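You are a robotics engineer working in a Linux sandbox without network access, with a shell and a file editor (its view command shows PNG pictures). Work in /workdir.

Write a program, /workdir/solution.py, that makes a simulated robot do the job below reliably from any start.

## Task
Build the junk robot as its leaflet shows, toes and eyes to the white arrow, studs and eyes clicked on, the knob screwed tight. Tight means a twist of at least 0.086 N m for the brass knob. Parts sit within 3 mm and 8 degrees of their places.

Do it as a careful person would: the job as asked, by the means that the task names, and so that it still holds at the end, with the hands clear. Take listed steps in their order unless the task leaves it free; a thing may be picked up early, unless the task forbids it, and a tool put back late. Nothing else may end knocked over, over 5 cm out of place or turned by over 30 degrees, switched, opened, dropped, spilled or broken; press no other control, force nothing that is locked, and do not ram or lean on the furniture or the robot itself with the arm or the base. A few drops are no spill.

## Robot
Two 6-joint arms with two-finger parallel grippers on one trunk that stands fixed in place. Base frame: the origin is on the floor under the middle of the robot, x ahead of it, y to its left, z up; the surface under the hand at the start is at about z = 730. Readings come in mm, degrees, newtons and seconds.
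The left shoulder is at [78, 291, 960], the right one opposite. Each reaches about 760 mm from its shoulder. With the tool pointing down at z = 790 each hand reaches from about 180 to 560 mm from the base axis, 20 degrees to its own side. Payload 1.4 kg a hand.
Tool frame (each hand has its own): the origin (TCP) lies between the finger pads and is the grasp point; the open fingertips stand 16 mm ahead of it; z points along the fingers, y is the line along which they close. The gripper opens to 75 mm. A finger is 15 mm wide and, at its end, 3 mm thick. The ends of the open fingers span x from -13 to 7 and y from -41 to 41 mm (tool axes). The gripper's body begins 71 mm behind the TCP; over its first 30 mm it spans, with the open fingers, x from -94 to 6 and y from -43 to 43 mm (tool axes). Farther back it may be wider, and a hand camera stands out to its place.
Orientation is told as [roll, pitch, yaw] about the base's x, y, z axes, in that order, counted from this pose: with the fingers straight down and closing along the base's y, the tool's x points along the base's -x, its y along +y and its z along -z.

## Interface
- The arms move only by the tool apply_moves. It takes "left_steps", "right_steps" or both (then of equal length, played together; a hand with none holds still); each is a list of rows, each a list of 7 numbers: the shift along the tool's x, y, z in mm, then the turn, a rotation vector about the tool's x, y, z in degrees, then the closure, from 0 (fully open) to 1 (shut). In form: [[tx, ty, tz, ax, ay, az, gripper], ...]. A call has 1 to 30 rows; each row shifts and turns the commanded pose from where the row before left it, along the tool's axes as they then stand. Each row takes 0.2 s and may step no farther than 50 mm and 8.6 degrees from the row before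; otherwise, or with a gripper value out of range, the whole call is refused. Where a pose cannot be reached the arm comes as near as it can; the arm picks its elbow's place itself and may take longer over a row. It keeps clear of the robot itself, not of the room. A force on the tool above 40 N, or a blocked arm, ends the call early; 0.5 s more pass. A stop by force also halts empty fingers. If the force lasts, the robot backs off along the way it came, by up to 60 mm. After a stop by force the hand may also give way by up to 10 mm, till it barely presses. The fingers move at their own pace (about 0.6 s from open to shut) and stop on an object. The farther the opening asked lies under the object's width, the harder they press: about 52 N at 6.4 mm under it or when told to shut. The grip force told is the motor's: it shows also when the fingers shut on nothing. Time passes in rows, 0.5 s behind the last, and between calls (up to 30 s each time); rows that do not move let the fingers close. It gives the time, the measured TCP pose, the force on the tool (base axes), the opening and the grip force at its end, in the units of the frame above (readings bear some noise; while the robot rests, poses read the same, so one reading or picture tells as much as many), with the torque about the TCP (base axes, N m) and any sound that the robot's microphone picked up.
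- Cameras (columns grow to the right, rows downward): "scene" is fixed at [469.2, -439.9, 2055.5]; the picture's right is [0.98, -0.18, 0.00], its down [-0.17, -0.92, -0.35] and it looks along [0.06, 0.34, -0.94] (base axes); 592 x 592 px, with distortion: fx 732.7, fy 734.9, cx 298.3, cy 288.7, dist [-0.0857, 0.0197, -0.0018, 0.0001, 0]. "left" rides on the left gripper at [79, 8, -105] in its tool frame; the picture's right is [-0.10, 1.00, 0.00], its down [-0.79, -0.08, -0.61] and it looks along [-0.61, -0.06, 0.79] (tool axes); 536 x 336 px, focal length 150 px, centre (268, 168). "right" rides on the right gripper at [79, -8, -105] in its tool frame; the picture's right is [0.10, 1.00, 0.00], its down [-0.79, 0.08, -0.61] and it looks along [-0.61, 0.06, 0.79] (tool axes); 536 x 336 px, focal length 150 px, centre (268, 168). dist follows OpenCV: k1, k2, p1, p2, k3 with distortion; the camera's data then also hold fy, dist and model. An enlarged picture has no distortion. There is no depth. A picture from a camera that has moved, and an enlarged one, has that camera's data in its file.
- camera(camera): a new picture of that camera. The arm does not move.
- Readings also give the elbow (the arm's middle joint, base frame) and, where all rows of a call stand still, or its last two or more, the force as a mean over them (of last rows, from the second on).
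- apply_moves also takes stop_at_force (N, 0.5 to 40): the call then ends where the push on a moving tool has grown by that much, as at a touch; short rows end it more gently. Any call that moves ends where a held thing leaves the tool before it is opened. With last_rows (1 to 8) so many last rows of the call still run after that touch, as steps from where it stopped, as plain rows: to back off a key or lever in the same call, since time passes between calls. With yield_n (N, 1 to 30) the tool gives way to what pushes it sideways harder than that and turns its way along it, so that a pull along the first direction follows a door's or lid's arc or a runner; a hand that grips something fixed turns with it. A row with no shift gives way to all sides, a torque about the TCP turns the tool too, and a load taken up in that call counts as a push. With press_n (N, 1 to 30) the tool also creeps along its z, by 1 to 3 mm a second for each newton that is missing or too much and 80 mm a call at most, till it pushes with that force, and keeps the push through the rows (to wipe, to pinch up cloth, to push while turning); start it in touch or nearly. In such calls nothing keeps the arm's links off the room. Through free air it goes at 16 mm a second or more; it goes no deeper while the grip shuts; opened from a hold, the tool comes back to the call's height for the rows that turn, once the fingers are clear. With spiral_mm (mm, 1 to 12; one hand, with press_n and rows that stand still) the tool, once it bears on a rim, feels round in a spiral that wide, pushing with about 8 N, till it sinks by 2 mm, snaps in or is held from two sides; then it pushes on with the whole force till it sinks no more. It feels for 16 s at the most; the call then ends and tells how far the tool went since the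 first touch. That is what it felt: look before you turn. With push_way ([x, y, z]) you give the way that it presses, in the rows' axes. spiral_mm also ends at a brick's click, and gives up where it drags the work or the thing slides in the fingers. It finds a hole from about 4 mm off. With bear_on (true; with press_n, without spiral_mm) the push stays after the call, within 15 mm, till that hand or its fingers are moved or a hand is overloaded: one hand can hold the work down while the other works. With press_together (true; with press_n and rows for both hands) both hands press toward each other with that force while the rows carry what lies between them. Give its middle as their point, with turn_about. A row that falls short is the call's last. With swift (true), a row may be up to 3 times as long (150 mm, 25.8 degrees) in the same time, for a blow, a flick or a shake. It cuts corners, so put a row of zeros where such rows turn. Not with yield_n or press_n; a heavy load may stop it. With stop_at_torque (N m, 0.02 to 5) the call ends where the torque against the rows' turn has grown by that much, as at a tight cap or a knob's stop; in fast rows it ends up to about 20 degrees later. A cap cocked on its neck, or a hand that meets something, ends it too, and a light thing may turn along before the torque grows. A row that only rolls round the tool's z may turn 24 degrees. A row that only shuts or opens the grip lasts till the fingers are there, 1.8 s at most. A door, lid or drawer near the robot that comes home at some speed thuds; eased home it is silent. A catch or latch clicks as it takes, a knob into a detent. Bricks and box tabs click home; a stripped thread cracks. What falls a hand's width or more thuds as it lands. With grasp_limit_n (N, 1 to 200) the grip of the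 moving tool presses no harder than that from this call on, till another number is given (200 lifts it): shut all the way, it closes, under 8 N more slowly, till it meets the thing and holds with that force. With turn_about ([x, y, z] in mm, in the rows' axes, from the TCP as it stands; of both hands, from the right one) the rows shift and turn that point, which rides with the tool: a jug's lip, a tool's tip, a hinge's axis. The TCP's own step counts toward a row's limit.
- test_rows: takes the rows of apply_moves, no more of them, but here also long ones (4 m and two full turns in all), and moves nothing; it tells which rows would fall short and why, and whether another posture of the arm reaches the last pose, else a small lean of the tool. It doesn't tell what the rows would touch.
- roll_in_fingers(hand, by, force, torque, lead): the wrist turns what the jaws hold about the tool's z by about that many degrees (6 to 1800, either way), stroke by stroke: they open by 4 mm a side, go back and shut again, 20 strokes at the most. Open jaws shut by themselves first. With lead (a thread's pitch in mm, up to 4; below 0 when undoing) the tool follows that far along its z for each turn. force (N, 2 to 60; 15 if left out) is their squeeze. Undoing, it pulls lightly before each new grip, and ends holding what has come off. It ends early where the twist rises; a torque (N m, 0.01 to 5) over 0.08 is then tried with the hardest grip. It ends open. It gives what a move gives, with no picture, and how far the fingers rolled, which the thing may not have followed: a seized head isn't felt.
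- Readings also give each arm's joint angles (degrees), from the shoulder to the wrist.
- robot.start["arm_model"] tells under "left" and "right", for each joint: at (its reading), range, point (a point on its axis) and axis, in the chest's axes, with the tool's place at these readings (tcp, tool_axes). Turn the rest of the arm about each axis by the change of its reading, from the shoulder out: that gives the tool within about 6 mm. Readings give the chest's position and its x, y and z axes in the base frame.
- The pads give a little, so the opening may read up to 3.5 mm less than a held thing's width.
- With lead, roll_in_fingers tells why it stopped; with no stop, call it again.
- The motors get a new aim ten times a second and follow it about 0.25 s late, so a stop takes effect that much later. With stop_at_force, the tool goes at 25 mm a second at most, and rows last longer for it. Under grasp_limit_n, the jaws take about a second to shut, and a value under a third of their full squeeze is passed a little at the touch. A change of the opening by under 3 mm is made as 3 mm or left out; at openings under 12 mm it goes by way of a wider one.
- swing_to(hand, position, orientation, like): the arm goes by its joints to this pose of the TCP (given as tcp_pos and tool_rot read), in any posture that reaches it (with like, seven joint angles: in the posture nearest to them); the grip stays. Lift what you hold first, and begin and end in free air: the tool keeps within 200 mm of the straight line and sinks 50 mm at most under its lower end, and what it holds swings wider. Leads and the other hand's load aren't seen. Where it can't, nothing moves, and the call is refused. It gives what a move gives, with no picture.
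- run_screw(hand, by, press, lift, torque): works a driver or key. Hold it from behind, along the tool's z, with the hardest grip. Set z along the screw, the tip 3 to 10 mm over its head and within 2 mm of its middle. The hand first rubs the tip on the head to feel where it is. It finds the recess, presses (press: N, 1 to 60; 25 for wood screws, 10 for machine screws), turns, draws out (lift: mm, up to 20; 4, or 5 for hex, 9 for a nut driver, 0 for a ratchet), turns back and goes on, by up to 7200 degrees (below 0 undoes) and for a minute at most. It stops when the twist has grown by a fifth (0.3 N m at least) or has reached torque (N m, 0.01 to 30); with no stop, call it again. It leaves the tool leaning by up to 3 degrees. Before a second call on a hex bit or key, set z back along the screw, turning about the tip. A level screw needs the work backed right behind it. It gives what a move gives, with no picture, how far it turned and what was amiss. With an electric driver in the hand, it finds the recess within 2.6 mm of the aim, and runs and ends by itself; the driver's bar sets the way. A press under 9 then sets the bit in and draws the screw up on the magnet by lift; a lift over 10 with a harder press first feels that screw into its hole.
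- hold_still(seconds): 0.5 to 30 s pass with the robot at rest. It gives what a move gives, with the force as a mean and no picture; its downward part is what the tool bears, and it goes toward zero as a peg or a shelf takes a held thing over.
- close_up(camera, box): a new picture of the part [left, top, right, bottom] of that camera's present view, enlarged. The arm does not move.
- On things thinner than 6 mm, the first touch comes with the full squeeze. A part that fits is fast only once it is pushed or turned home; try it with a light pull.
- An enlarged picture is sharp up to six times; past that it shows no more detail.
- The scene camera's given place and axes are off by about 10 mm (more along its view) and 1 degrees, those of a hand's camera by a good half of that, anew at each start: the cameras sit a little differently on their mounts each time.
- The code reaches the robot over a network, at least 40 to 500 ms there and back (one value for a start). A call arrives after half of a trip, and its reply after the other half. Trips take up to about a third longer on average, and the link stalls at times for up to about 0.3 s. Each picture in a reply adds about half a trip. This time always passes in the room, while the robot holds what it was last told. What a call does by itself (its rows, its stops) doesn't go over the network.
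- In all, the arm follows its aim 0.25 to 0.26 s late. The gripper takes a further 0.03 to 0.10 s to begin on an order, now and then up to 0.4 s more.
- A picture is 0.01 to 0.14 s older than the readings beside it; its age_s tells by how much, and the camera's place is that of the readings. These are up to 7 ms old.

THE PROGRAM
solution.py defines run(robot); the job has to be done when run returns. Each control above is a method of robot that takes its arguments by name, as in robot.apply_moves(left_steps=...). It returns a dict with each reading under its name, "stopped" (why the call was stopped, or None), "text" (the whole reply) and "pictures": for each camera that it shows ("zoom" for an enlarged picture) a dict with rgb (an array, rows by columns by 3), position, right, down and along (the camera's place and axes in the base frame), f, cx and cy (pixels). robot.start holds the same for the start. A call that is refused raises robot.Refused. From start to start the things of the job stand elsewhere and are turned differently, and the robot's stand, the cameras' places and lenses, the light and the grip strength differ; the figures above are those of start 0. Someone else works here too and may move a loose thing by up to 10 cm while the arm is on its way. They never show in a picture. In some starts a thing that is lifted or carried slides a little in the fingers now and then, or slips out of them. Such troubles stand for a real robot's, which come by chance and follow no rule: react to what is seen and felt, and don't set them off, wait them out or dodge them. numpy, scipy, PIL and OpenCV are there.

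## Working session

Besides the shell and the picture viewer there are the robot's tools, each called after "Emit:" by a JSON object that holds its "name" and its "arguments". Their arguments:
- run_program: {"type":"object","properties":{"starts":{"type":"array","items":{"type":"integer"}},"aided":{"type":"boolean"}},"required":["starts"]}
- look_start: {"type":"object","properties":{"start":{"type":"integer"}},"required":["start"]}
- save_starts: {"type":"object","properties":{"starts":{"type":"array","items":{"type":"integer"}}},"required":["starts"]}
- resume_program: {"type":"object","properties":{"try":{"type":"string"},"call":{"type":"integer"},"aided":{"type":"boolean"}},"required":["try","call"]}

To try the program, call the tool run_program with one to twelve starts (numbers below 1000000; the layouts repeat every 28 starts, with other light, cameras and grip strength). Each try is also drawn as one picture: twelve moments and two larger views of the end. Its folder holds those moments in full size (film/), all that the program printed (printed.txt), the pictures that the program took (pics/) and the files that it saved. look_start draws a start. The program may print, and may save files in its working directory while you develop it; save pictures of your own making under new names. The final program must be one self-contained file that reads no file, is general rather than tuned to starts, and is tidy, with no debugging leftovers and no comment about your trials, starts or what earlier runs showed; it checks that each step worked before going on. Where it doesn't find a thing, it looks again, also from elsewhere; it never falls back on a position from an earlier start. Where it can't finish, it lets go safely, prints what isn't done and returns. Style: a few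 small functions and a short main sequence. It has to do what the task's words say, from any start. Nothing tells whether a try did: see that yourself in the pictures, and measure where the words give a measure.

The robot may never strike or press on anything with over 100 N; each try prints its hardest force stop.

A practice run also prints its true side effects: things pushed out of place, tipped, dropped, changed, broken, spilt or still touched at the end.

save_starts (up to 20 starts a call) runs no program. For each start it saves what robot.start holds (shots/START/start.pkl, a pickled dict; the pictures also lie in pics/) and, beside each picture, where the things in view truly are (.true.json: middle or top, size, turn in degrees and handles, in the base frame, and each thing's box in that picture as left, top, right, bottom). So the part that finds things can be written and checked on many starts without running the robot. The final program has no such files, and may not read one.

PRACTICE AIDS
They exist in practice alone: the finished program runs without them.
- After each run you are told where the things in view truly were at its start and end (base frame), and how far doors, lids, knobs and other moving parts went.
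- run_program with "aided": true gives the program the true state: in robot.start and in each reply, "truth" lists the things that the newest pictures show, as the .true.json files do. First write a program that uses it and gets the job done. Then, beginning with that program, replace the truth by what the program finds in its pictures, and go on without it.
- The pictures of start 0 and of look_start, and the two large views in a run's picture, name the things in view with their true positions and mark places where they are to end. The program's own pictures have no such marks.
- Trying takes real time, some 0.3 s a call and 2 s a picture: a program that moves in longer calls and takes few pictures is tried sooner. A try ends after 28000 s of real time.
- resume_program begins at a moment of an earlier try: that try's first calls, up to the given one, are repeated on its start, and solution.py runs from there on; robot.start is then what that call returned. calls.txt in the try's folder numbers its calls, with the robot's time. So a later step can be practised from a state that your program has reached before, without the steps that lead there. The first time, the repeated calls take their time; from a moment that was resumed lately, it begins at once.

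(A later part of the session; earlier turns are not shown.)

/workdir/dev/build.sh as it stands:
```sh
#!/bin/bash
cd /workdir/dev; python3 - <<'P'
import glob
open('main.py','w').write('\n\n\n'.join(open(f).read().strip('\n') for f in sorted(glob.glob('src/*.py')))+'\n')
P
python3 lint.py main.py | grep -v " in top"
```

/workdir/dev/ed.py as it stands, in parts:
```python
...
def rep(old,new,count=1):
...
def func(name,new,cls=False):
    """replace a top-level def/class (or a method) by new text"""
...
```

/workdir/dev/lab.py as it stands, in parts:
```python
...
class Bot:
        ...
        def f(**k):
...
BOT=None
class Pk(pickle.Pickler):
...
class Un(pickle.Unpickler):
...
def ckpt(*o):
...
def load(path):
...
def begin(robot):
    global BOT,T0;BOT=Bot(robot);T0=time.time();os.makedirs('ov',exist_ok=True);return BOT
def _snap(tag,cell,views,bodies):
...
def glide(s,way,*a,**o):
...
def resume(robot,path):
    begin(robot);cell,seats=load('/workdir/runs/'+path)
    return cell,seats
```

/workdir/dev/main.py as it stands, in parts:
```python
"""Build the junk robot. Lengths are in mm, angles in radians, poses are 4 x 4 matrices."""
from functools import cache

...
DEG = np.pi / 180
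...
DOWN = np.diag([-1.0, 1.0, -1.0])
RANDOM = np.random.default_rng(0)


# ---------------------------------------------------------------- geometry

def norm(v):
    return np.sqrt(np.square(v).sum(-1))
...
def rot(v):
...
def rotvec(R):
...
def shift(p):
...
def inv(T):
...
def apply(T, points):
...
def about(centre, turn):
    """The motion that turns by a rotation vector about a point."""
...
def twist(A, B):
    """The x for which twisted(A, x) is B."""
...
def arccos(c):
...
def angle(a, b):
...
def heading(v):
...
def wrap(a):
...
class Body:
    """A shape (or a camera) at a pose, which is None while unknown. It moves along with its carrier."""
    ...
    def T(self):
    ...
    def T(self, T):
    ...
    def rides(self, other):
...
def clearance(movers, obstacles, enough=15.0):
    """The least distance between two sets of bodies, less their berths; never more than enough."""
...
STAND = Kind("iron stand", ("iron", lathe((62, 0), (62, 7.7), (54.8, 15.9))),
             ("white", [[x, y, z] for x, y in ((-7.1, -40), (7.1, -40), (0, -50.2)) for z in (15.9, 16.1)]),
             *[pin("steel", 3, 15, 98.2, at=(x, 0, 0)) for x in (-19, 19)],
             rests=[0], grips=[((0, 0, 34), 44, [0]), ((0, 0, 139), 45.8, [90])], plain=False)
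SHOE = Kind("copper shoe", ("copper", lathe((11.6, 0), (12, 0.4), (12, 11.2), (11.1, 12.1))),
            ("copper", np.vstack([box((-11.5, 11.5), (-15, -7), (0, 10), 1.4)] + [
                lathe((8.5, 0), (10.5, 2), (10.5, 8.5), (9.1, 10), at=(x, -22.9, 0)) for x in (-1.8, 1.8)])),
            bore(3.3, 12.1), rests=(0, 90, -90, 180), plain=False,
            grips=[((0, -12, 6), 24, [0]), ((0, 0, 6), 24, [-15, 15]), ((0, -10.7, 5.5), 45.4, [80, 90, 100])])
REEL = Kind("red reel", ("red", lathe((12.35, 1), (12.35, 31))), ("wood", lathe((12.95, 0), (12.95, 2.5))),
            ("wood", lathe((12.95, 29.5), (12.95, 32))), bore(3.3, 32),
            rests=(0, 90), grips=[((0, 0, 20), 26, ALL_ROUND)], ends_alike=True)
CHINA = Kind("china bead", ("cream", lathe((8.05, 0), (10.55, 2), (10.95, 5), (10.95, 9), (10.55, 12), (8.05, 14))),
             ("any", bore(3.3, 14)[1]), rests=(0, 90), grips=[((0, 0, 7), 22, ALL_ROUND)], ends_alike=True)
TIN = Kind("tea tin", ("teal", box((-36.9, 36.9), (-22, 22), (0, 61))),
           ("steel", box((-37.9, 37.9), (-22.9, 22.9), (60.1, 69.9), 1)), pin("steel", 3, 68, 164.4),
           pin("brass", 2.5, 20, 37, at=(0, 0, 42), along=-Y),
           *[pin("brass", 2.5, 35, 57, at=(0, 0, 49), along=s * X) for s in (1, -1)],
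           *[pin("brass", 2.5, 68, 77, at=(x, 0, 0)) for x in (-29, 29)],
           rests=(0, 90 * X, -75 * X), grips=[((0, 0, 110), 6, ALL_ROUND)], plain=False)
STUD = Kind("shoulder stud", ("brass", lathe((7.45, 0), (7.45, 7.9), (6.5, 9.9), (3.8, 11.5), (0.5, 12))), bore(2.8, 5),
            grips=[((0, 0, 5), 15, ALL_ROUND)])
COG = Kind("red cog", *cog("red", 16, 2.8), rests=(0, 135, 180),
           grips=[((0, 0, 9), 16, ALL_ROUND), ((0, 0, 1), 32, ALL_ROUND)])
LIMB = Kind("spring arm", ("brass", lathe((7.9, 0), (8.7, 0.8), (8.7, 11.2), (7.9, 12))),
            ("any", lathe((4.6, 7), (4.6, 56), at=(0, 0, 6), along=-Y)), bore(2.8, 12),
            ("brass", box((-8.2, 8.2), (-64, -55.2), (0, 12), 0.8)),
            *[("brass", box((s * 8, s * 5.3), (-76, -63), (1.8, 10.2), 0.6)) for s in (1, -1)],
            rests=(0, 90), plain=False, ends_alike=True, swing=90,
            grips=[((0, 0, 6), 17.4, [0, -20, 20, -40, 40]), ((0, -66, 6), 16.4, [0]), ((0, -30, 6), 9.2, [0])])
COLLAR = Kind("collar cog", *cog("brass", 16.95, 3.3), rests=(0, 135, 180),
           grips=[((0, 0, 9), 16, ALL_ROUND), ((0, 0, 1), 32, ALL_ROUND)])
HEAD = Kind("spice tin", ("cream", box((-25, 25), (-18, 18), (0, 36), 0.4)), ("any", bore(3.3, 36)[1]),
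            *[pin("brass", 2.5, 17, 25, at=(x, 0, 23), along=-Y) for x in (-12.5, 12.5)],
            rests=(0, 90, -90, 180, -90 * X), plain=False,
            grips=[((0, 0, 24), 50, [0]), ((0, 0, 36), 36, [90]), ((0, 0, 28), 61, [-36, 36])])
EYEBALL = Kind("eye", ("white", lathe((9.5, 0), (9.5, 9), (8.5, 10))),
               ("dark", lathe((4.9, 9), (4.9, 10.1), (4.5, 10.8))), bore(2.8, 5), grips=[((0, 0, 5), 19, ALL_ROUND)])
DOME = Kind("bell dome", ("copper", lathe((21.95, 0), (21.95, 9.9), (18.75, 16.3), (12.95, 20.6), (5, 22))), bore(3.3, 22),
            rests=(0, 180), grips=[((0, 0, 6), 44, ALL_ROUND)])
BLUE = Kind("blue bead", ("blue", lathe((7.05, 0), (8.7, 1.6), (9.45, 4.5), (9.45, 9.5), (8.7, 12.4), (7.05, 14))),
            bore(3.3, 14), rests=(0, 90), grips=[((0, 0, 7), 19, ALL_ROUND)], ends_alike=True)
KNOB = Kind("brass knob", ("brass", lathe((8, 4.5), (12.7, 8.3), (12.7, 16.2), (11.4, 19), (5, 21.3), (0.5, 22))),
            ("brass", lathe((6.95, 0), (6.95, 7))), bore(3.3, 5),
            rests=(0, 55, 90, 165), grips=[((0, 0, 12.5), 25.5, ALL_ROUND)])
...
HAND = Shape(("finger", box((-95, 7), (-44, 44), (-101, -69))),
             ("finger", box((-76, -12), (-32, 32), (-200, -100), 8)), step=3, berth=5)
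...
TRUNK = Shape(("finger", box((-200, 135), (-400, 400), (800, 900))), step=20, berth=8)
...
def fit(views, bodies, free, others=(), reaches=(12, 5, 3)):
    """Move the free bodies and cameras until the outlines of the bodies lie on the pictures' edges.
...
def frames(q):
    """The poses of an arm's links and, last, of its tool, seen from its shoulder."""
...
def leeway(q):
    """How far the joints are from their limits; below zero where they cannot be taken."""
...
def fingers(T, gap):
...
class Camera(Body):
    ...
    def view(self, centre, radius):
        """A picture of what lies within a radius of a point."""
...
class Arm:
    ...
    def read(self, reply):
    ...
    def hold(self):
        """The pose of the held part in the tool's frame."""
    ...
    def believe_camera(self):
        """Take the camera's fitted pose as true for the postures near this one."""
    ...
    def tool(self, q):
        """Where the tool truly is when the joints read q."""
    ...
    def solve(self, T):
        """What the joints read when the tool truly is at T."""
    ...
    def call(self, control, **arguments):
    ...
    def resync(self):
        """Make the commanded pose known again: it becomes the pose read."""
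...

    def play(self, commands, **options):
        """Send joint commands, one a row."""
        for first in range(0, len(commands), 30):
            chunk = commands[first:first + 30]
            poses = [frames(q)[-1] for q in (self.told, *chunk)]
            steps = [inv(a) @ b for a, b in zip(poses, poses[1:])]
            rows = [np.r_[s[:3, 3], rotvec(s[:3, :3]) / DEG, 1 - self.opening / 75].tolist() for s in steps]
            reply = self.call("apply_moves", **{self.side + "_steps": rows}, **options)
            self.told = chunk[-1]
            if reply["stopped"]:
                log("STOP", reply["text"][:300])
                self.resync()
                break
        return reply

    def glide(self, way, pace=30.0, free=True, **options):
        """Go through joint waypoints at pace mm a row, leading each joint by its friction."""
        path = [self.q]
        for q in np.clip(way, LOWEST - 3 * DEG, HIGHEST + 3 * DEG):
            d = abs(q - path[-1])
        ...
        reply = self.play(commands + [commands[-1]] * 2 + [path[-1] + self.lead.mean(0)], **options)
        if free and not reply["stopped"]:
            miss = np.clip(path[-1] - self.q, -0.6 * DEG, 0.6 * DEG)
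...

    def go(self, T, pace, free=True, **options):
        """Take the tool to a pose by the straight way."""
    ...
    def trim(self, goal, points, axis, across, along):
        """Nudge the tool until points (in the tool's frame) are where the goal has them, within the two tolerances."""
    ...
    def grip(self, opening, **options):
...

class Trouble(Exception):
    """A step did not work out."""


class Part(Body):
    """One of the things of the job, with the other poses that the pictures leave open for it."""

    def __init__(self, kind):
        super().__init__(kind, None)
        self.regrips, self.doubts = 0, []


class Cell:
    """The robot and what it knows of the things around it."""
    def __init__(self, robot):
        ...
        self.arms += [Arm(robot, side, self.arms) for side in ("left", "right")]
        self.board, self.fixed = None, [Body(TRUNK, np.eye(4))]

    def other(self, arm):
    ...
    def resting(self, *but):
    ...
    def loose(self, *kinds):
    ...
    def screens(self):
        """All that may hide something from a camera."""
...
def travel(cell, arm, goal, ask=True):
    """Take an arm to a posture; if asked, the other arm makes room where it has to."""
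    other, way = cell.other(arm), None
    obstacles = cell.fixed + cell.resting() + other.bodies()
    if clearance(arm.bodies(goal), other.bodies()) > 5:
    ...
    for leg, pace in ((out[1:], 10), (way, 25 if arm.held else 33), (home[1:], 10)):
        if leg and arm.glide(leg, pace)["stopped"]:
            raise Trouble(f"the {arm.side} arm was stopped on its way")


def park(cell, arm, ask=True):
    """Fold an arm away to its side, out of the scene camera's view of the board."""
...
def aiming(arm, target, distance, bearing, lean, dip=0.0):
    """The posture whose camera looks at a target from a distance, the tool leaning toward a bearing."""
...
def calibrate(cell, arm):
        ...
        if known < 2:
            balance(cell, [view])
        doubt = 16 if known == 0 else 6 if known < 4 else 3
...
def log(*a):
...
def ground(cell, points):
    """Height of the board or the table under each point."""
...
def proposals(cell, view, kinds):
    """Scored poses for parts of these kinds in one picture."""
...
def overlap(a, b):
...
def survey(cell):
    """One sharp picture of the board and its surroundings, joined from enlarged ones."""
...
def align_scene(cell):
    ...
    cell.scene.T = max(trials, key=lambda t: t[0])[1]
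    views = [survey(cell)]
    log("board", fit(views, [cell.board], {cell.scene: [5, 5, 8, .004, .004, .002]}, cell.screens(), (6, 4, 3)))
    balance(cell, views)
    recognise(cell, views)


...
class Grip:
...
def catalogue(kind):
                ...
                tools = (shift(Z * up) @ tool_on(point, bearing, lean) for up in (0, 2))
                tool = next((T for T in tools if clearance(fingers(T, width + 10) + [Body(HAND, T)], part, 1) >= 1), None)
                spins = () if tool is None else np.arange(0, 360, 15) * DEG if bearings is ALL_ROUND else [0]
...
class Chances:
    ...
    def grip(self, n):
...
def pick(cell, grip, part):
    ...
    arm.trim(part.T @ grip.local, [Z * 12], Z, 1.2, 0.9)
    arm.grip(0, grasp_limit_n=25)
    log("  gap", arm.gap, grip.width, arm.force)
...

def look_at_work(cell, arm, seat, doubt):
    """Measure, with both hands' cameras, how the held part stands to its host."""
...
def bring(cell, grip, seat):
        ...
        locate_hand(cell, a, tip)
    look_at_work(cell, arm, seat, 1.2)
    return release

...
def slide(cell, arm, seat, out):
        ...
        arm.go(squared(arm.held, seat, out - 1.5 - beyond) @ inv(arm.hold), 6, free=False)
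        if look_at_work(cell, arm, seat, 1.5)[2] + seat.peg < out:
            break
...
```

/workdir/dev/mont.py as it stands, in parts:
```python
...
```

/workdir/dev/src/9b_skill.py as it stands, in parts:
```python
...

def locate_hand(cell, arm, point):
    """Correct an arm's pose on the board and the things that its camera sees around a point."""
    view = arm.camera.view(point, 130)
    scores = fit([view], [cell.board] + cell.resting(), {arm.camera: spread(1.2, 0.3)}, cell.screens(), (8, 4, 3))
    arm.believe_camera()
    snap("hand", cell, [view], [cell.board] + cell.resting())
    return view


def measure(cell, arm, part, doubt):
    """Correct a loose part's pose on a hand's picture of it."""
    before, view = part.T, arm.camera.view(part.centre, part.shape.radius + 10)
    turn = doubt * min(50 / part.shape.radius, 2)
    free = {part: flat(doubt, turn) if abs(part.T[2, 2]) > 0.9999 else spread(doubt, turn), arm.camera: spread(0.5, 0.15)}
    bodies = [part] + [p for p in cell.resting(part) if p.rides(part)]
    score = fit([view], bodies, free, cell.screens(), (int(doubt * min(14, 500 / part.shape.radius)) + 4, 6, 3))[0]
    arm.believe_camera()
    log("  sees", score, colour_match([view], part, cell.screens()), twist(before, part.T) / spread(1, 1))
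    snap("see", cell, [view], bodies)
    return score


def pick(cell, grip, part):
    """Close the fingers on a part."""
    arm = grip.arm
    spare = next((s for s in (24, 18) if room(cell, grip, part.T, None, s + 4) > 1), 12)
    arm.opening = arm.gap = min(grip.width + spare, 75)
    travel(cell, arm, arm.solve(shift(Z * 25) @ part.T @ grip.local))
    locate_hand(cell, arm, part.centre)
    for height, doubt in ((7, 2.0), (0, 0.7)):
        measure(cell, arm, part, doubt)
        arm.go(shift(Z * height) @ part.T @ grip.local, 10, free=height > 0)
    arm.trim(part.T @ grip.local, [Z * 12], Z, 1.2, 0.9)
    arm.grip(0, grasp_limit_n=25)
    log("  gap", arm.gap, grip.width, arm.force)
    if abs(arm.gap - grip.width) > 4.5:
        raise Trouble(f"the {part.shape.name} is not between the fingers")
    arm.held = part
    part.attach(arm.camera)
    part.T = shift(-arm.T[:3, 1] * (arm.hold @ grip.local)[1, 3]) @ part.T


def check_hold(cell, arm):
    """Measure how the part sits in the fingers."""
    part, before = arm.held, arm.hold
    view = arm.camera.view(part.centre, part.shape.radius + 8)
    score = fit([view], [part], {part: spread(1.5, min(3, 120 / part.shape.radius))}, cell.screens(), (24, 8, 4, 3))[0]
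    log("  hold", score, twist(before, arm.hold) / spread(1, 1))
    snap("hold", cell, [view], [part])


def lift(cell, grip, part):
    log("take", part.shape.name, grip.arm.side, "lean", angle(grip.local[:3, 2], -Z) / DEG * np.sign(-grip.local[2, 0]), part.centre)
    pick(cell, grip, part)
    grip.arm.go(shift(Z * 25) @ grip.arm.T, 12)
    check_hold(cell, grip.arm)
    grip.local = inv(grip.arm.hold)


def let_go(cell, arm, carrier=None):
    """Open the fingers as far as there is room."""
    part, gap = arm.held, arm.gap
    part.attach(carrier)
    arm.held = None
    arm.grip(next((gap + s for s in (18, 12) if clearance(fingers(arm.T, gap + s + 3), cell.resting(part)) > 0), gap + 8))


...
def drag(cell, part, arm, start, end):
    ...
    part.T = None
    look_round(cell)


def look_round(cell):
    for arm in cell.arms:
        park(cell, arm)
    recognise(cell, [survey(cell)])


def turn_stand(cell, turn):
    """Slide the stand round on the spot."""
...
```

```bash
cd /workdir/dev; python3 - <<'P'
from ed import *
func('play','''
    def play(self, commands, **options):
        """Send joint commands, one a row."""
        path = [self.told]
        for q in commands:
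            x = twist(frames(path[-1])[-1], frames(q)[-1])
            path += list(np.linspace(path[-1], q, int(max(norm(x[:3]) / 47, norm(x[3:]) / DEG / 8.2)) + 2)[1:])
        for first in range(0, len(path) - 1, 30):
            chunk = path[first:first + 31]
            steps = [inv(frames(a)[-1]) @ frames(b)[-1] for a, b in zip(chunk, chunk[1:])]
            rows = [np.r_[s[:3, 3], rotvec(s[:3, :3]) / DEG, 1 - self.opening / 75].tolist() for s in steps]
            reply = self.call("apply_moves", **{self.side + "_steps": rows}, **options)
            self.told = chunk[-1]
            if reply["stopped"]:
                log("STOP", reply["stopped"])
                self.resync()
                break
        return reply
''',cls=True)
rep("arm.grip(0, grasp_limit_n=25)","arm.grip(0, grasp_limit_n=70)")
func('look_at_work','''
def look_at_work(cell, arm, seat):
    """Measure, with both hands' cameras, where the held part's hole is from the tip of the peg."""
    part, watcher = arm.held, cell.other(arm)
    views = [a.camera.view(part.T[:3, 3], 55 if part.shape is TIN else 34) for a in (arm, watcher)]
    bodies = [part, seat.host] + [p for p in cell.resting(seat.host) if p.rides(cell.stand)]
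    slip = arm.T[:3, :3] * [0.5, 3, 0.5] * DEG
    fit(views[:1], [part], {part: block_diag(0.25 * EYE, slip @ slip.T)}, cell.screens(), (14, 5))
    fit(views, bodies, {arm.camera: spread(0.8, 0.25)}, cell.screens(), (20, 6))
    free = {part: spread(0.5, 0.4 if part.shape is TIN else 1), arm.camera: spread(0.5, 0.1), watcher.camera: spread(0.8, 0.1)}
    if seat.host.carrier:
        free[seat.host] = spread([0.3, 0.3, 0.2], [0.4, 0.4, 1])
    scores = fit(views, bodies, free, cell.screens(), (10, 5, 3, 3))
    arm.believe_camera()
    log("  work", scores[:2], apply(inv(seat.at(seat.peg)), part.T[:3, 3]), np.cross(seat.at()[:3, 2], part.T[:3, 2]) / DEG, arm.force)
    snap("work", cell, views, bodies)
    return apply(inv(seat.at(seat.peg)), part.T[:3, 3])
''')
rep("    look_at_work(cell, arm, seat, 1.2)\n    return release","    return release")
func('thread','''
def line_up(cell, arm, seat):
    """Trim the wrist until a stroke of one joint takes the held part onto the peg: that stroke for a mm, and its length."""
    part = arm.held
    holes = [-19 * X, 19 * X] if part.shape is TIN else [0 * X]
    for n in range(7):
        at, before, axis = look_at_work(cell, arm, seat), arm.q, seat.at()[:3, 2]
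        stroke, way = arm.stroke(arm.q, arm.hold[:3, 3], -axis)
        if n < 3 and (norm(at[:2]) > 9 or at[2] > 20 or angle(axis, part.T[:3, 2]) > 2.5 * DEG):
            arm.go(shift(-13 * way) @ squared(part, seat, seat.peg) @ inv(arm.hold), 8)
            continue
        goal = arm.solve(squared(part, seat, seat.peg - 0.5) @ inv(arm.hold)) - stroke * max(at[2], 6)
        arm.trim(arm.tool(goal), apply(arm.hold, holes), way, 0.35 + 0.2 * (n > 0), 4)
        if arm.q is before:
            break
    return stroke, apply(inv(seat.at(seat.peg)), part.T[:3, 3])[2]


def thread(cell, arm, seat):
    """Start the held part onto its peg."""
    for attempt in range(4):
        stroke, length = line_up(cell, arm, seat)
        arm.glide([arm.q + stroke * (length + 8)], 4, False)
        at = look_at_work(cell, arm, seat)
        if at[2] < -1.5 and norm(at[:2]) < 1.5:
            return
        arm.glide([arm.q - stroke * (12 - at[2])], 6, False)
    raise Trouble(f"the {seat.kind.name} does not go onto its peg")
''')
rep("look_at_work(cell, arm, seat, 1.5)","look_at_work(cell, arm, seat)")
P
./build.sh; cat > ../solution.py <<'P'
import sys; sys.path.insert(0,'/workdir/dev')
from lab import *
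def run(robot):
    cell,seats=resume(robot,'017_'+os.getcwd().split('_')[-1]+'/ck77.pkl')
    w=wrap(heading(cell.arms[1].shoulder-cell.stand.centre)-heading(-cell.stand.T[:,1]));turn_stand(cell,w*(abs(w)>.3))
    for s in seats[:7]:
        mount(cell,s);ckpt(cell,seats)
P
```

```text
(no output)
```

Emit:
{"name": "resume_program", "arguments": {"try": "017_start0", "call": 77}}

```text
start 0: the program crashed; ended at 348 s after 119 calls; force stops 0; side effects: none; picture: runs/018_start0/film.png
truly, at the start (base frame, mm): iron stand middle [527.0, 32.0, 791.0], turned -45.0 degrees; copper shoe middle [354.0, 74.0, 748.0], turned 114.0 degrees; red cotton reel middle [620.0, -73.0, 758.0], turned -46.0 degrees; china bead middle [343.0, -118.0, 737.0], turned -143.0 degrees; copper shoe middle [319.0, -8.0, 748.0], turned -26.0 degrees; red cotton reel middle [400.0, -66.0, 758.0], turned 38.0 degrees; china bead middle [450.0, -124.0, 749.0], turned -87.0 degrees; tea tin middle [414.0, 258.0, 824.0], turned 136.0 degrees; spring arm middle [553.0, -69.0, 748.0], turned 131.0 degrees; spring arm middle [739.0, -52.0, 748.0], turned -161.0 degrees; red cog middle [395.0, 45.0, 748.0], turned 138.0 degrees; collar cog middle [426.0, 122.0, 748.0], turned -45.0 degrees; spice tin middle [660.0, 7.0, 760.0], turned -45.0 degrees; bell dome middle [370.0, 175.0, 753.0], turned -45.0 degrees; blue bead middle [482.0, 124.0, 749.0], turned -31.0 degrees; shoulder stud middle [269.0, 78.0, 748.0], turned -45.0 degrees
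truly, at the end (base frame, mm): iron stand middle [527.0, 32.0, 791.0], turned -45.0 degrees; copper shoe middle [533.0, 10.0, 764.0], turned -44.0 degrees; red cotton reel middle [620.0, -73.0, 758.0], turned -46.0 degrees; china bead middle [343.0, -118.0, 737.0], turned -143.0 degrees; copper shoe middle [505.0, 38.0, 764.0], turned -46.0 degrees; red cotton reel middle [383.0, -9.0, 758.0], turned 35.0 degrees; china bead middle [450.0, -124.0, 749.0], turned -87.0 degrees; tea tin middle [414.0, 258.0, 824.0], turned 136.0 degrees; spring arm middle [553.0, -69.0, 748.0], turned 131.0 degrees; spring arm middle [739.0, -52.0, 748.0], turned -161.0 degrees; red cog middle [395.0, 45.0, 748.0], turned 138.0 degrees; collar cog middle [426.0, 122.0, 748.0], turned -45.0 degrees; spice tin middle [660.0, 7.0, 760.0], turned -45.0 degrees; bell dome middle [370.0, 175.0, 753.0], turned -45.0 degrees; blue bead middle [482.0, 124.0, 749.0], turned -31.0 degrees; shoulder stud middle [269.0, 78.0, 748.0], turned -45.0 degrees
 copper shoe left lean -7.5 [345.5   74.48 748.15]
#127   sees 0.61 0.83 [-0.26  0.31 -0.    0.   -0.   -0.79]
#129   sees 0.54 0.82 [-0.13  0.04  0.    0.   -0.    0.1 ]
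#134   trim 4 [0.42 0.8  0.51]
#135   gap 23.1 24.0 [-0.3  0.4 -0.7]
#137   hold 0.37 [-2.51  0.37  0.62 -0.75  0.83  0.55]
#140   hold 0.41 [ 0.28  0.08 -0.38 -1.22  0.37  6.54]
#141   laid [-0.84 -2.21 -0.73 -0.34  0.08 -0.19] [-0.9  0.8 -0.1]
#144   sees 0.62 0.82 [ -0.02  -0.69  -0.    -0.     0.   -10.17]
#144   plan 0.69
#144 take copper shoe right lean 37.5 [295.3   50.73 748.15]
#151   sees 0.67 0.82 [-0.03  0.44 -0.   -0.    0.   -0.28]
#153   sees 0.65 0.67 [ 0.14  0.19 -0.    0.    0.    0.23]
#156   trim 2 [-0.18  0.48  0.16]
#157   gap 22.5 24.0 [-1.9  0.4  0. ]
#159   hold 0.58 [-0.63  0.39 -0.48  3.94 -0.49  6.23]
#159   mounting 0.17 0.0
#165   hold 0.58 [ 0.17 -0.08 -0.12 -0.16  0.21  0.04]
#169   work [0.58 0.67] [-0.27 -0.83 12.25] [0.22 0.48 0.  ] [-1.6 -1.6 -0.8]
#171   trim 2 [0.07 0.23 1.27]
#173   work [0.58 0.68] [0.3  2.13 9.83] [0.53 0.09 0.  ] [ 0.5  0.4 -0.6]
#173   trim 0 [-0.1  -0.22 -0.74]
#176   work [0.6 0.7] [-0.09 -0.42 -2.59] [-0.16  1.18  0.  ] [-2.  -0.9 -1. ]
#179   work [0.5  0.68] [  0.09  -0.41 -77.8 ] [0.06 0.68 0.  ] [ 0.1  0.4 -0.3]
#182   work [0.45 0.67] [  0.26  -0.13 -81.87] [-0.77  0.5  -0.  ] [-1.9  0.   0.7]
== ckpt 184 clock 324 cpu 7 real 179
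#184   plan 0.21
#184 take red reel left lean 22.5 [388.72 -66.18 758.1 ]
#191   sees 0.0 0.02 [ 0.13 -1.08  0.    0.    0.   -0.02]
#193   sees 0.01 0.07 [ 0.26 -0.03  0.   -0.    0.    0.01]
#195   trim 1 [0.35 0.24 0.24]
#196   gap 0.0 26 [-1.5  1.2  0.8]
Traceback (most recent call last):
  File "solution.py", line 7, in run
    mount(cell,s);ckpt(cell,seats)
    ~~~~~^^^^^^^^
  File "/workdir/dev/main.py", line 1662, in mount
    put_on(cell, fetch(cell, seat), seat)
                 ~~~~~^^^^^^^^^^^^
  File "/workdir/dev/main.py", line 1652, in fetch
    lift(cell, grip, part)
    ~~~~^^^^^^^^^^^^^^^^^^
  File "/workdir/dev/main.py", line 1472, in lift
    pick(cell, grip, part)
    ~~~~^^^^^^^^^^^^^^^^^^
  File "/workdir/dev/main.py", line 1455, in pick
    raise Trouble(f"the {part.shape.name} is not between the fingers")
main.Trouble: the red reel is not between the fingers
```

```bash
cd /workdir/runs/018_start0; python3 ../../dev/mont.py /workdir/tmp/m.png 2 1 ov/0129* ov/0137* ov/0140* ov/0144* ov/0159* ov/0190*; ls pics | tail -8; cat pics/$(ls pics | grep zoom.json | tail -1); du -sh . ..; df -h /workdir | tail -1; cd /workdir; python3 - <<'P'
import json,glob
for k in range(14):
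    t=json.load(open(glob.glob(f'shots/{k}/**/*scene*.true.json',recursive=True)[0]))['things']
    print(k,[(x['name'],x['tilt'],x['centre']) for x in t if abs(x['tilt'])>2])
P
```

```text
213_zoom.json
213_zoom.png
222_zoom.json
222_zoom.png
223_zoom.json
223_zoom.png
225_zoom.json
225_zoom.png
{"position": [316.5, 13.9, 840.8], "right": [0.7046, 0.7094, -0.019], "down": [0.3696, -0.3439, 0.8632], "along": [0.6059, -0.6151, -0.5045], "f": 809.1, "cx": 265.3, "cy": 200.5, "age_s": 0.026}19M	.
823M	..
/dev/vda        252G  2.3G   79G   3% /
0 [('china bead', 180, [343.0, -118.0, 737.0]), ('spice tin', 90, [660.0, 7.0, 760.0])]
1 [('copper shoe', 31, [327.0, -57.0, 747.0]), ('spice tin', 90, [589.0, 77.0, 760.0]), ('blue bead', 35, [255.0, 7.0, 740.0])]
2 [('spring arm', 12, [629.0, -60.0, 743.0]), ('spice tin', 90, [572.0, 87.0, 760.0])]
3 [('spring arm', 11, [737.0, 19.0, 744.0]), ('spice tin', 90, [625.0, 113.0, 760.0])]
4 [('copper shoe', 30, [416.0, -75.0, 747.0]), ('spring arm', 11, [649.0, 3.0, 744.0]), ('spice tin', 90, [589.0, 148.0, 760.0])]
5 [('china bead', 90, [324.0, -68.0, 741.0]), ('spring arm', 61, [544.0, -158.0, 747.0]), ('spice tin', 90, [589.0, 77.0, 760.0])]
6 [('spring arm', 12, [739.0, 29.0, 745.0]), ('spice tin', 90, [660.0, 148.0, 760.0])]
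7 [('copper shoe', 30, [313.0, -51.0, 744.0]), ('spring arm', 12, [617.0, -65.0, 743.0]), ('spice tin', 90, [572.0, 93.0, 760.0])]
8 [('china bead', 49, [233.0, 29.0, 741.0]), ('spring arm', 11, [722.0, 8.0, 744.0]), ('spice tin', 90, [589.0, 77.0, 760.0])]
9 [('copper shoe', 26, [233.0, 34.0, 745.0]), ('red cotton reel', 90, [342.0, -115.0, 743.0]), ('spice tin', 90, [578.0, 95.0, 760.0])]
10 [('copper shoe', 24, [240.0, 23.0, 745.0]), ('spring arm', 14, [667.0, -45.0, 744.0]), ('spice tin', 90, [589.0, 77.0, 760.0])]
11 [('copper shoe', 35, [240.0, 19.0, 742.0]), ('spice tin', 90, [556.0, 112.0, 760.0])]
12 [('spring arm', 5, [645.0, -51.0, 746.0]), ('spice tin', 90, [589.0, 77.0, 760.0])]
13 [('copper shoe', 29, [364.0, -32.0, 746.0]), ('spice tin', 90, [576.0, 154.0, 760.0])]
```

View /workdir/tmp/m.png

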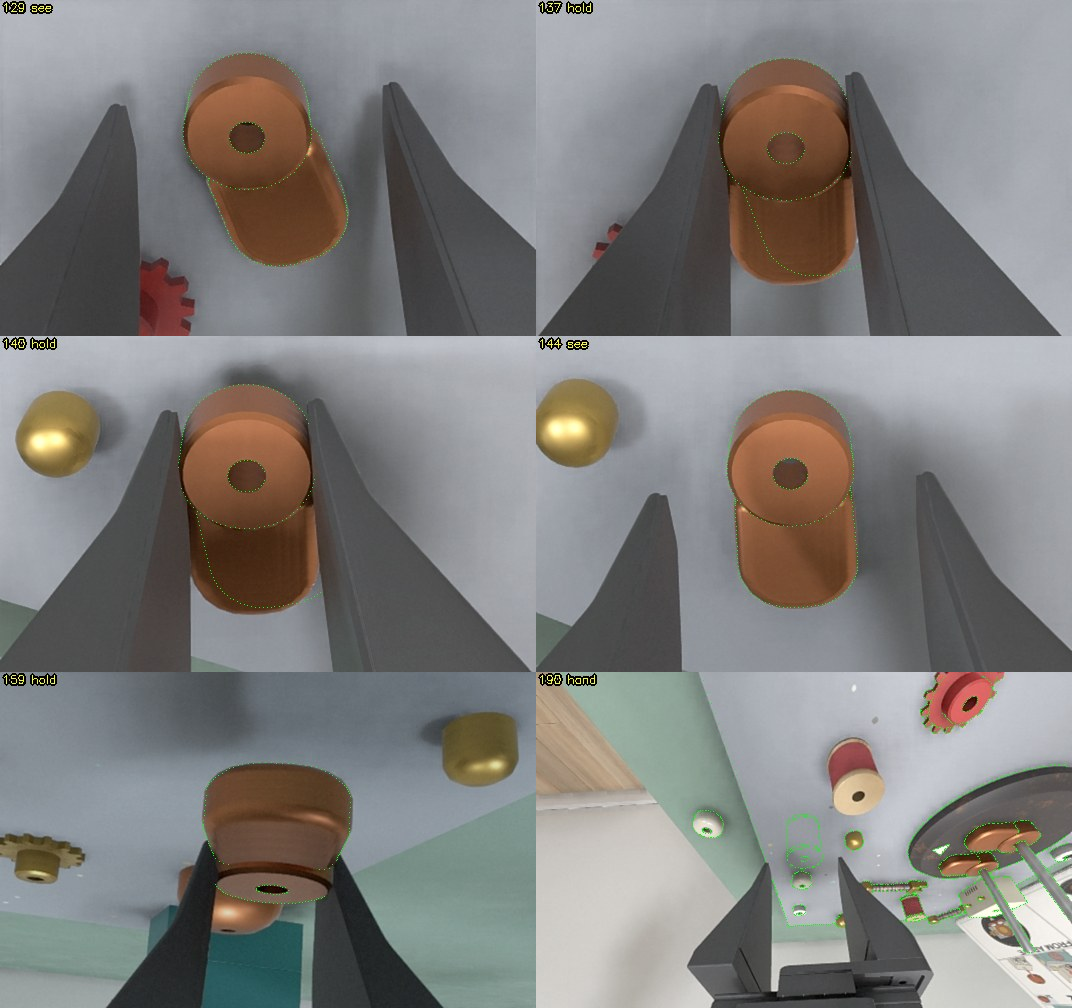

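```bash
cd /workdir/dev; cat > stiff.py <<'P'
from mv import *
for run in ('017_start0','017_start1','017_start4'):
  for side in ('left','right'):
    D=[];Tq=[]
    for m in moves(run):
        if m['side']!=side or m['stopped']: continue
        ch=np.array(frames(m['q1']));ax=np.array([T[:3,:3]@a for T,(a,_) in zip(ch,LINKS)])
        Jv=np.cross(ax,ch[-1][:3,3]-ch[:-1,:3,3])/1000
        Tq.append(-(Jv@m['f']+ax@m['m']));D.append(m['cmd'][-1]-m['q1'])
    D=np.array(D);Tq=np.array(Tq)
    print(run,side,len(D),'K',np.array([np.polyfit(D[:,j],Tq[:,j],1)[0] for j in range(6)]),'Kinv',np.array([1/np.polyfit(Tq[:,j],D[:,j],1)[0] for j in range(6)]),'r',np.array([np.corrcoef(D[:,j],Tq[:,j])[0,1] for j in range(6)]))
P
python3 stiff.py
```

```text
017_start0 left 28 K [ 3.11 10.09 17.85  0.25  6.46  4.24] Kinv [ 1490.79   243.75   471.48 11236.23    70.43    38.66] r [0.05 0.2  0.19 0.   0.3  0.33]
017_start0 right 131 K [ 7.26 15.18 -2.98 12.9   5.17  3.54] Kinv [ 2401.73  1375.9  -5047.54   938.54   205.31   120.93] r [ 0.05  0.11 -0.02  0.12  0.16  0.17]
017_start1 left 79 K [ 0.42 23.25 -8.46  7.28 11.6   6.06] Kinv [20476.66   271.34 -1533.37    39.94    25.52    25.57] r [ 0.    0.29 -0.07  0.43  0.67  0.49]
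017_start1 right 19 K [  8.17 -12.31  17.73 -11.42   1.1    2.5 ] Kinv [1086.83 -119.02  153.18 -239.67  119.64   49.51] r [ 0.09 -0.32  0.34 -0.22  0.1   0.22]
017_start4 left 47 K [ 32.69 -20.51  40.82   5.02   6.19   3.18] Kinv [ 183.26 -156.33  178.45  629.71   40.64   42.49] r [ 0.42 -0.36  0.48  0.09  0.39  0.27]
017_start4 right 16 K [18.86 11.54  4.32 -2.89 -0.68  3.53] Kinv [ 314.64   98.76  848.29 -335.44 -883.97   27.35] r [ 0.24  0.34  0.07 -0.09 -0.03  0.36]
```

```bash
cd /workdir/dev
python3 - <<'P'
from ed import *
rep('''                log("STOP", reply["stopped"])
                self.resync()
                break
''','''                self.resync()
                raise Trouble(reply["stopped"])
''')
rep('''class Trouble(Exception):
    """A step did not work out."""


''','')
rep('''RANDOM = np.random.default_rng(0)
''','''RANDOM = np.random.default_rng(0)


class Trouble(Exception):
    """A step did not work out."""
''')
rep('''        if free and not reply["stopped"]:''','''        if free:''')
rep('''        if leg and arm.glide(leg, pace)["stopped"]:
            raise Trouble(f"the {arm.side} arm was stopped on its way")''','''        if leg:
            arm.glide(leg, pace)''')
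func('Part','''
class Part(Body):
    """One of the things of the job; it is sure once the pictures leave no doubt about how it lies."""

    def __init__(self, kind):
        super().__init__(kind, None)
        self.regrips, self.sure = 0, False
''')
rep("self.board, self.fixed = None, [Body(TRUNK, np.eye(4))]","self.board, self.fixed, self.phantoms = None, [Body(TRUNK, np.eye(4))], []")
rep('''tool = next((T for T in tools if clearance(fingers(T, width + 10) + [Body(HAND, T)], part, 1) >= 1), None)''',
'''tool = next((T for T in tools if clearance(fingers(T, width + 1) + [Body(HAND, T)], part, 1) > 0), None)''')
func('recognise','''
def recognise(cell, view):
    """Give a pose to each part that has none and that shows in a picture."""
    for large in (True, False):
        kinds = [k for k in dict.fromkeys(p.shape for p in cell.parts if p.T is None) if (k.radius > 30) == large]
        for score, body in sorted(proposals(cell, view, kinds) if kinds else [], key=lambda f: -f[0]):
            lost = [p for p in cell.parts if p.T is None and p.shape is body.shape]
            taken = cell.resting() + [p for p in cell.phantoms if p.shape is body.shape]
            if lost and score > 0.3 and not any(overlap(body, p) for p in taken):
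                lost[0].T, lost[0].sure = body.T, score > 0.5 and body.T[2, 2] > 0.9999 and not on_edge(cell, body)
                log("found", body.shape.name, score, body.centre, np.arccos(body.T[2, 2].clip(-1, 1)) / DEG, lost[0].sure)


def on_edge(cell, body):
    return np.ptp(ground(cell, apply(body.T, body.shape.corners))) > 0


def notice_changes(cell, view):
    """Forget the poses of those loose parts that a picture does not show where they were."""
    screens = cell.screens()
    for part in cell.loose():
        size = part.shape.radius * view.f / norm(part.centre - view.camera.T[:3, 3])
        if size > 8 and view.inside(view.pixels(part.centre), size):
            if len(surface(view, part, screens)[1]) > 0.5 * len(surface(view, part, [])[1]) + 5:
                if colour_match([view], part, screens) < 0.2:
                    log("gone", part.shape.name, part.centre, colour_match([view], part, screens))
                    part.T = None
''')
rep('''    views = [survey(cell)]
    log("board", fit(views, [cell.board], {cell.scene: [5, 5, 8, .004, .004, .002]}, cell.screens(), (6, 4, 3)))
    balance(cell, views)
    recognise(cell, views)''','''    view = survey(cell)
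    log("board", fit([view], [cell.board], {cell.scene: [5, 5, 8, .004, .004, .002]}, cell.screens(), (6, 4, 3)))
    balance(cell, view)
    recognise(cell, view)''')
func('balance','''
def balance(cell, view):
    """Set a camera's gain so that the board looks middle grey."""
    view.camera.gain *= 128 / np.median(surface(view, cell.board, cell.screens())[0], 0)
''')
rep("balance(cell, [view])","balance(cell, view)")
func('watch','''
def viewpoint(cell, arm, point, across, work=(), screens=()):
    """The worth of the best posture for seeing a point, square to a direction and clear of other work, and that posture."""
    spots, obstacles = point + 7 * np.vstack([EYE, -EYE[:2], 0 * X]), [*cell.fixed, *cell.resting(), *work]
    screens, best = [*screens, *(p for p in cell.resting() if norm(p.centre - point) > 1)], (-np.inf, None)
    for n in range(1500):
        if n > 300 and best[1] is not None:
            break
        bearing = heading(point - arm.shoulder) + RANDOM.uniform(-1.2, 1.2)
        aside = rot(Z * bearing) @ Y * RANDOM.uniform(-90, 90)
        q = aiming(arm, point + aside, RANDOM.uniform(150, 300), bearing, RANDOM.uniform(-10, 95) * DEG,
                   RANDOM.uniform(5, 35) * DEG) if n else arm.q
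        if leeway(q) < 0:
            continue
        camera = arm.tool(q) @ arm.mount
        sight = point - camera[:3, 3]
        worth = min(np.sin(angle(sight, across)), 0.9) - norm(sight) / 400 + 0.2 * (n == 0)
        if worth + 1 > best[0] and angle(sight, camera[:3, 2]) < 40 * DEG:
            worth += visible(camera[:3, 3], spots, screens + arm.bodies(q)).mean()
            if worth > best[0] and clearance(arm.bodies(q), obstacles, 20) >= 20:
                best = worth, q
    return best


def watch(cell, arm, worker, postures, point):
    """Bring an arm's camera to where it sees a point that the other arm works at, from another side."""
    own = point - (worker.tool(postures[0]) @ worker.mount)[:3, 3]
    work = [b for q in postures for b in worker.bodies(q)]
    q = viewpoint(cell, arm, point, own, work, worker.bodies(postures[0], laden=False))[1]
    if q is None:
        raise Trouble("no place from which to watch")
    travel(cell, arm, q)
''')
rep('''    other, way = cell.other(arm), None
''','''    if goal is arm.q:
        return
    other, way = cell.other(arm), None
''')
func('locate_hand','''
def locate_hand(cell, arm, point):
    """Correct an arm's pose on the board and the things that its camera sees around a point."""
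    view, marks = arm.camera.view(point, 130), [cell.board] + cell.resting()
    fit([view], marks, {arm.camera: spread(1.2, 0.3)}, cell.screens(), (8, 4, 3))
    arm.believe_camera()
    snap("hand", cell, [view], marks)
    notice_changes(cell, view)


def look_at(cell, point, radius, across):
    """A picture of a place by the hand that sees it best; it keeps its own copy of the camera."""
    _, q, arm = max([(*viewpoint(cell, arm, point, across), arm) for arm in cell.arms], key=lambda v: v[0])
    if q is None:
        raise Trouble("a part lies where no hand can look at it")
    travel(cell, arm, q)
    locate_hand(cell, arm, point)
    view = arm.camera.view(point, radius)
    view.camera = copy(view.camera)
    return view


def examine(cell, part):
    """Look at a part from two sides to settle how it lies, and whether it is what it was taken for."""
    guess, radius = Body(part.shape, part.T), 1.3 * part.shape.radius + 14
    views = [look_at(cell, guess.centre, radius, guess.centre * [1, 1, 0])]
    part.T = None
    alike = [k for k in dict.fromkeys(p.shape for p in cell.parts if not p.carrier) if 0.6 < k.radius / part.shape.radius < 1.6]
    rivals = [body for _, body in sorted(proposals(cell, views[0], alike), key=lambda f: -f[0]) if overlap(body, guess)]
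    part.T = guess.T
    views.append(look_at(cell, guess.centre, radius, guess.centre - views[0].camera.T[:3, 3]))
    part.T, trials = None, []
    screens = cell.resting() + [cell.board]
    for body in rivals[:6] + [copy(guess)]:
        second = copy(views[1])
        second.camera = copy(second.camera)
        score = fit([views[0], second], [body], {body: spread(2, 4), second.camera: spread(0.7, 0.1)}, screens, (24, 8, 4, 3))[0]
        trials.append((score * np.sqrt(colour_match([views[0], second], body, screens)), body))
    score, body = max(trials, key=lambda t: t[0])
    log("examined", part.shape.name, [(b.shape.name[-4:], round(float(s), 2), int(angle(b.T[:3, 2], Z) / DEG)) for s, b in trials], body.centre - guess.centre)
    snap("exam", cell, views, [body])
    if score < 0.33 or body.shape is not part.shape:
        cell.phantoms.append(guess)
    if score >= 0.33:
        part = min((p for p in [part, *cell.parts] if p.shape is body.shape and not p.carrier), key=lambda p: (p.T is not None, p.sure))
        part.T, part.sure = levelled(cell, body), True


def levelled(cell, body):
    """A body's pose, laid flat on the ground if it is nearly so."""
    up = body.T[:3, 2] * np.sign(body.T[2, 2])
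    T = about(body.centre, np.cross(up, Z)) @ body.T
    points = apply(T, body.shape.corners)
    drop = (ground(cell, points) - points[:, 2]).max()
    return shift(Z * drop) @ T if angle(up, Z) < 3.5 * DEG and abs(drop) < 4 else body.T


def look_round(cell, wanted):
    """Bring what is known of the loose parts up to date, searching with the hands while a wanted kind is missing."""
    for arm in cell.arms:
        park(cell, arm)
    view, cell.phantoms = survey(cell), []
    notice_changes(cell, view)
    spots = [[x, y, 0] for y in (-110, 70, -200) for x in (-240, -80, 80, 240)]
    for spot in apply(cell.board.T, spots + RANDOM.uniform(-30, 30, (12, 3)) * [1, 1, 0]):
        for _ in range(4):
            recognise(cell, view)
            for part in cell.loose():
                if part.T is not None and not part.sure:
                    examine(cell, part)
        if not any(p.T is None and p.shape in wanted for p in cell.parts):
            return
        view = look_at(cell, spot, 110, spot * [1, 1, 0])
''')
import re
s=open('src/9b_skill.py').read()
s=s.replace('''def look_round(cell):
    for arm in cell.arms:
        park(cell, arm)
    recognise(cell, [survey(cell)])


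''','').replace("    look_round(cell)\n","    look_round(cell, [part.shape])\n")
open('src/9b_skill.py','w').write(s)
rep("from functools import cache","from copy import copy\nfrom functools import cache")
rep('''    before, view = part.T, arm.camera.view(part.centre, part.shape.radius + 10)''','''    if part.T is None:
        raise Trouble(f"the {part.shape.name} has been moved")
    before, view = part.T, arm.camera.view(part.centre, part.shape.radius + 10)''')
rep('''    snap("see", cell, [view], bodies)
    return score''','''    snap("see", cell, [view], bodies)
    if score < 0.33:
        part.T, part.sure = before, False
        raise Trouble(f"the {part.shape.name} does not lie as expected")''')
func('check_hold','''
def check_hold(cell, arm):
    """Measure how the part sits in the fingers."""
    part, before, trials = arm.held, arm.hold, []
    view, start = arm.camera.view(part.centre, part.shape.radius + 10), part.T
    for doubt in (1, 2, 2, 3, 3):
        part.T = start
        score = fit([view], [part], {part: slipping(arm, doubt)}, cell.screens(), (20 * doubt, 8 * doubt, 6, 3))[0]
        trials.append((score, part.T))
        if score > 0.5:
            break
    score, part.T = max(trials, key=lambda t: t[0])
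    log("  hold", len(trials), score, twist(before, arm.hold) / spread(1, 1))
    snap("hold", cell, [view], [part])
    if score < 0.25:
        part.T = start
        raise Trouble(f"the {part.shape.name} has slipped")


def slipping(arm, doubt):
    """The spread of a held part's pose: between the pads it slides and swings more easily than across them."""
    axes = block_diag(*[arm.T[:3, :3]] * 2) * spread([1.5, 0.7, 1.5], np.array([2, 3, 2]) * min(1, 40 / arm.held.shape.radius))
    return axes @ axes.T * doubt ** 2
''')
rep('''    slip = arm.T[:3, :3] * [0.5, 3, 0.5] * DEG
    fit(views[:1], [part], {part: block_diag(0.25 * EYE, slip @ slip.T)}, cell.screens(), (14, 5))
''','''    if fit(views[:1], [part], {part: slipping(arm, 0.4)}, cell.screens(), (12, 5, 3))[0] < 0.3:
        check_hold(cell, arm)
''')
P
cat >> src/9c_seat.py <<'P'


def recover(cell, kind):
    """After a mishap: free the hands and see where everything is."""
    for arm in cell.arms:
        if arm.opening == 0:
            arm.grip(0)
            if arm.held and arm.gap < 2:
                arm.held.carrier = arm.held.local = arm.held = None
            elif arm.held is cell.stand:
                let_go(cell, arm)
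            elif arm.held:
                lay_down(cell, arm, way_aside(cell, arm.held, [(0, Grip(arm, inv(arm.hold), arm.gap))])[1])
            else:
                arm.grip(arm.gap + 14)
    look_round(cell, [kind])


def persist(cell, kind, step, *arguments):
    """Try a step until it has worked."""
    for attempt in range(7):
        try:
            if attempt:
                recover(cell, kind)
            return step(cell, *arguments)
        except Trouble as trouble:
            print(f"{kind.name}: {trouble}")
    raise Trouble(f"gave up on the {kind.name}")
P
python3 - <<'P'
s=open('lab.py').read()
s+='''
_zoom=Camera.zoom;CELL=None
_init=Cell.__init__
def init(s,r):
    global CELL;_init(s,r);CELL=s
Cell.__init__=init
class Pk2(Pk):
    def persistent_id(s,o): return 'Z' if isinstance(o,np.ndarray) and o.size>50000 else Pk.persistent_id(s,o)
def zoom(s,*a):
    v=_zoom(s,*a)
    if CELL and os.path.isdir('st'):
        Pk2(open(f'st/{BOT.n}.pkl','wb')).dump((CELL,s.name,v.f,v.middle,cv2.imencode('.png',v.rgb)[1].tobytes()))
    return v
Camera.zoom=zoom
def state(run,*ns):
    """cell as it was at the last of these pictures, and the views"""
    o=[Un(open(f'/workdir/runs/{run}/st/{n}.pkl','rb')).load() for n in ns];cell=o[-1][0]
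    cams={c.name:c for c in [cell.scene]+[a.camera for a in cell.arms]}
    return cell,[View(dict(rgb=cv2.imdecode(np.frombuffer(png,np.uint8),1),f=f,cx=m[0]+.5,cy=m[1]+.5),cams[name]) for _,name,f,m,png in o]
'''
s=s.replace("os.makedirs('ov',exist_ok=True);","os.makedirs('ov',exist_ok=True);os.makedirs('st',exist_ok=True);")
s=s.replace("""    begin(robot);cell,seats=load('/workdir/runs/'+path)
""","""    global CELL;begin(robot);cell,seats=load('/workdir/runs/'+path);CELL=cell
""")
open('lab.py','w').write(s)
P
./build.sh; python3 -c "
from lab import *
for k in (STAND,SHOE,REEL,CHINA,TIN,STUD,COG,LIMB,COLLAR,HEAD,EYEBALL,DOME,BLUE,KNOB):
    t,w,_=catalogue(k);print(k.name,{float(x):int((w==x).sum()) for x in set(w)})
"
```

```text
iron stand {44.0: 46, 45.8: 70}
copper shoe {24.0: 143, 45.4: 288}
red reel {26.0: 1152}
china bead {22.0: 1152}
tea tin {6.0: 792}
shoulder stud {15.0: 1152}
red cog {16.0: 576, 32.0: 1152}
spring arm {16.4: 96, 17.4: 308, 9.2: 46}
collar cog {16.0: 576}
spice tin {50.0: 96, 36.0: 50, 61.0: 192}
eye {19.0: 1152}
bell dome {44.0: 1152}
blue bead {19.0: 1152}
brass knob {25.5: 1152}
```

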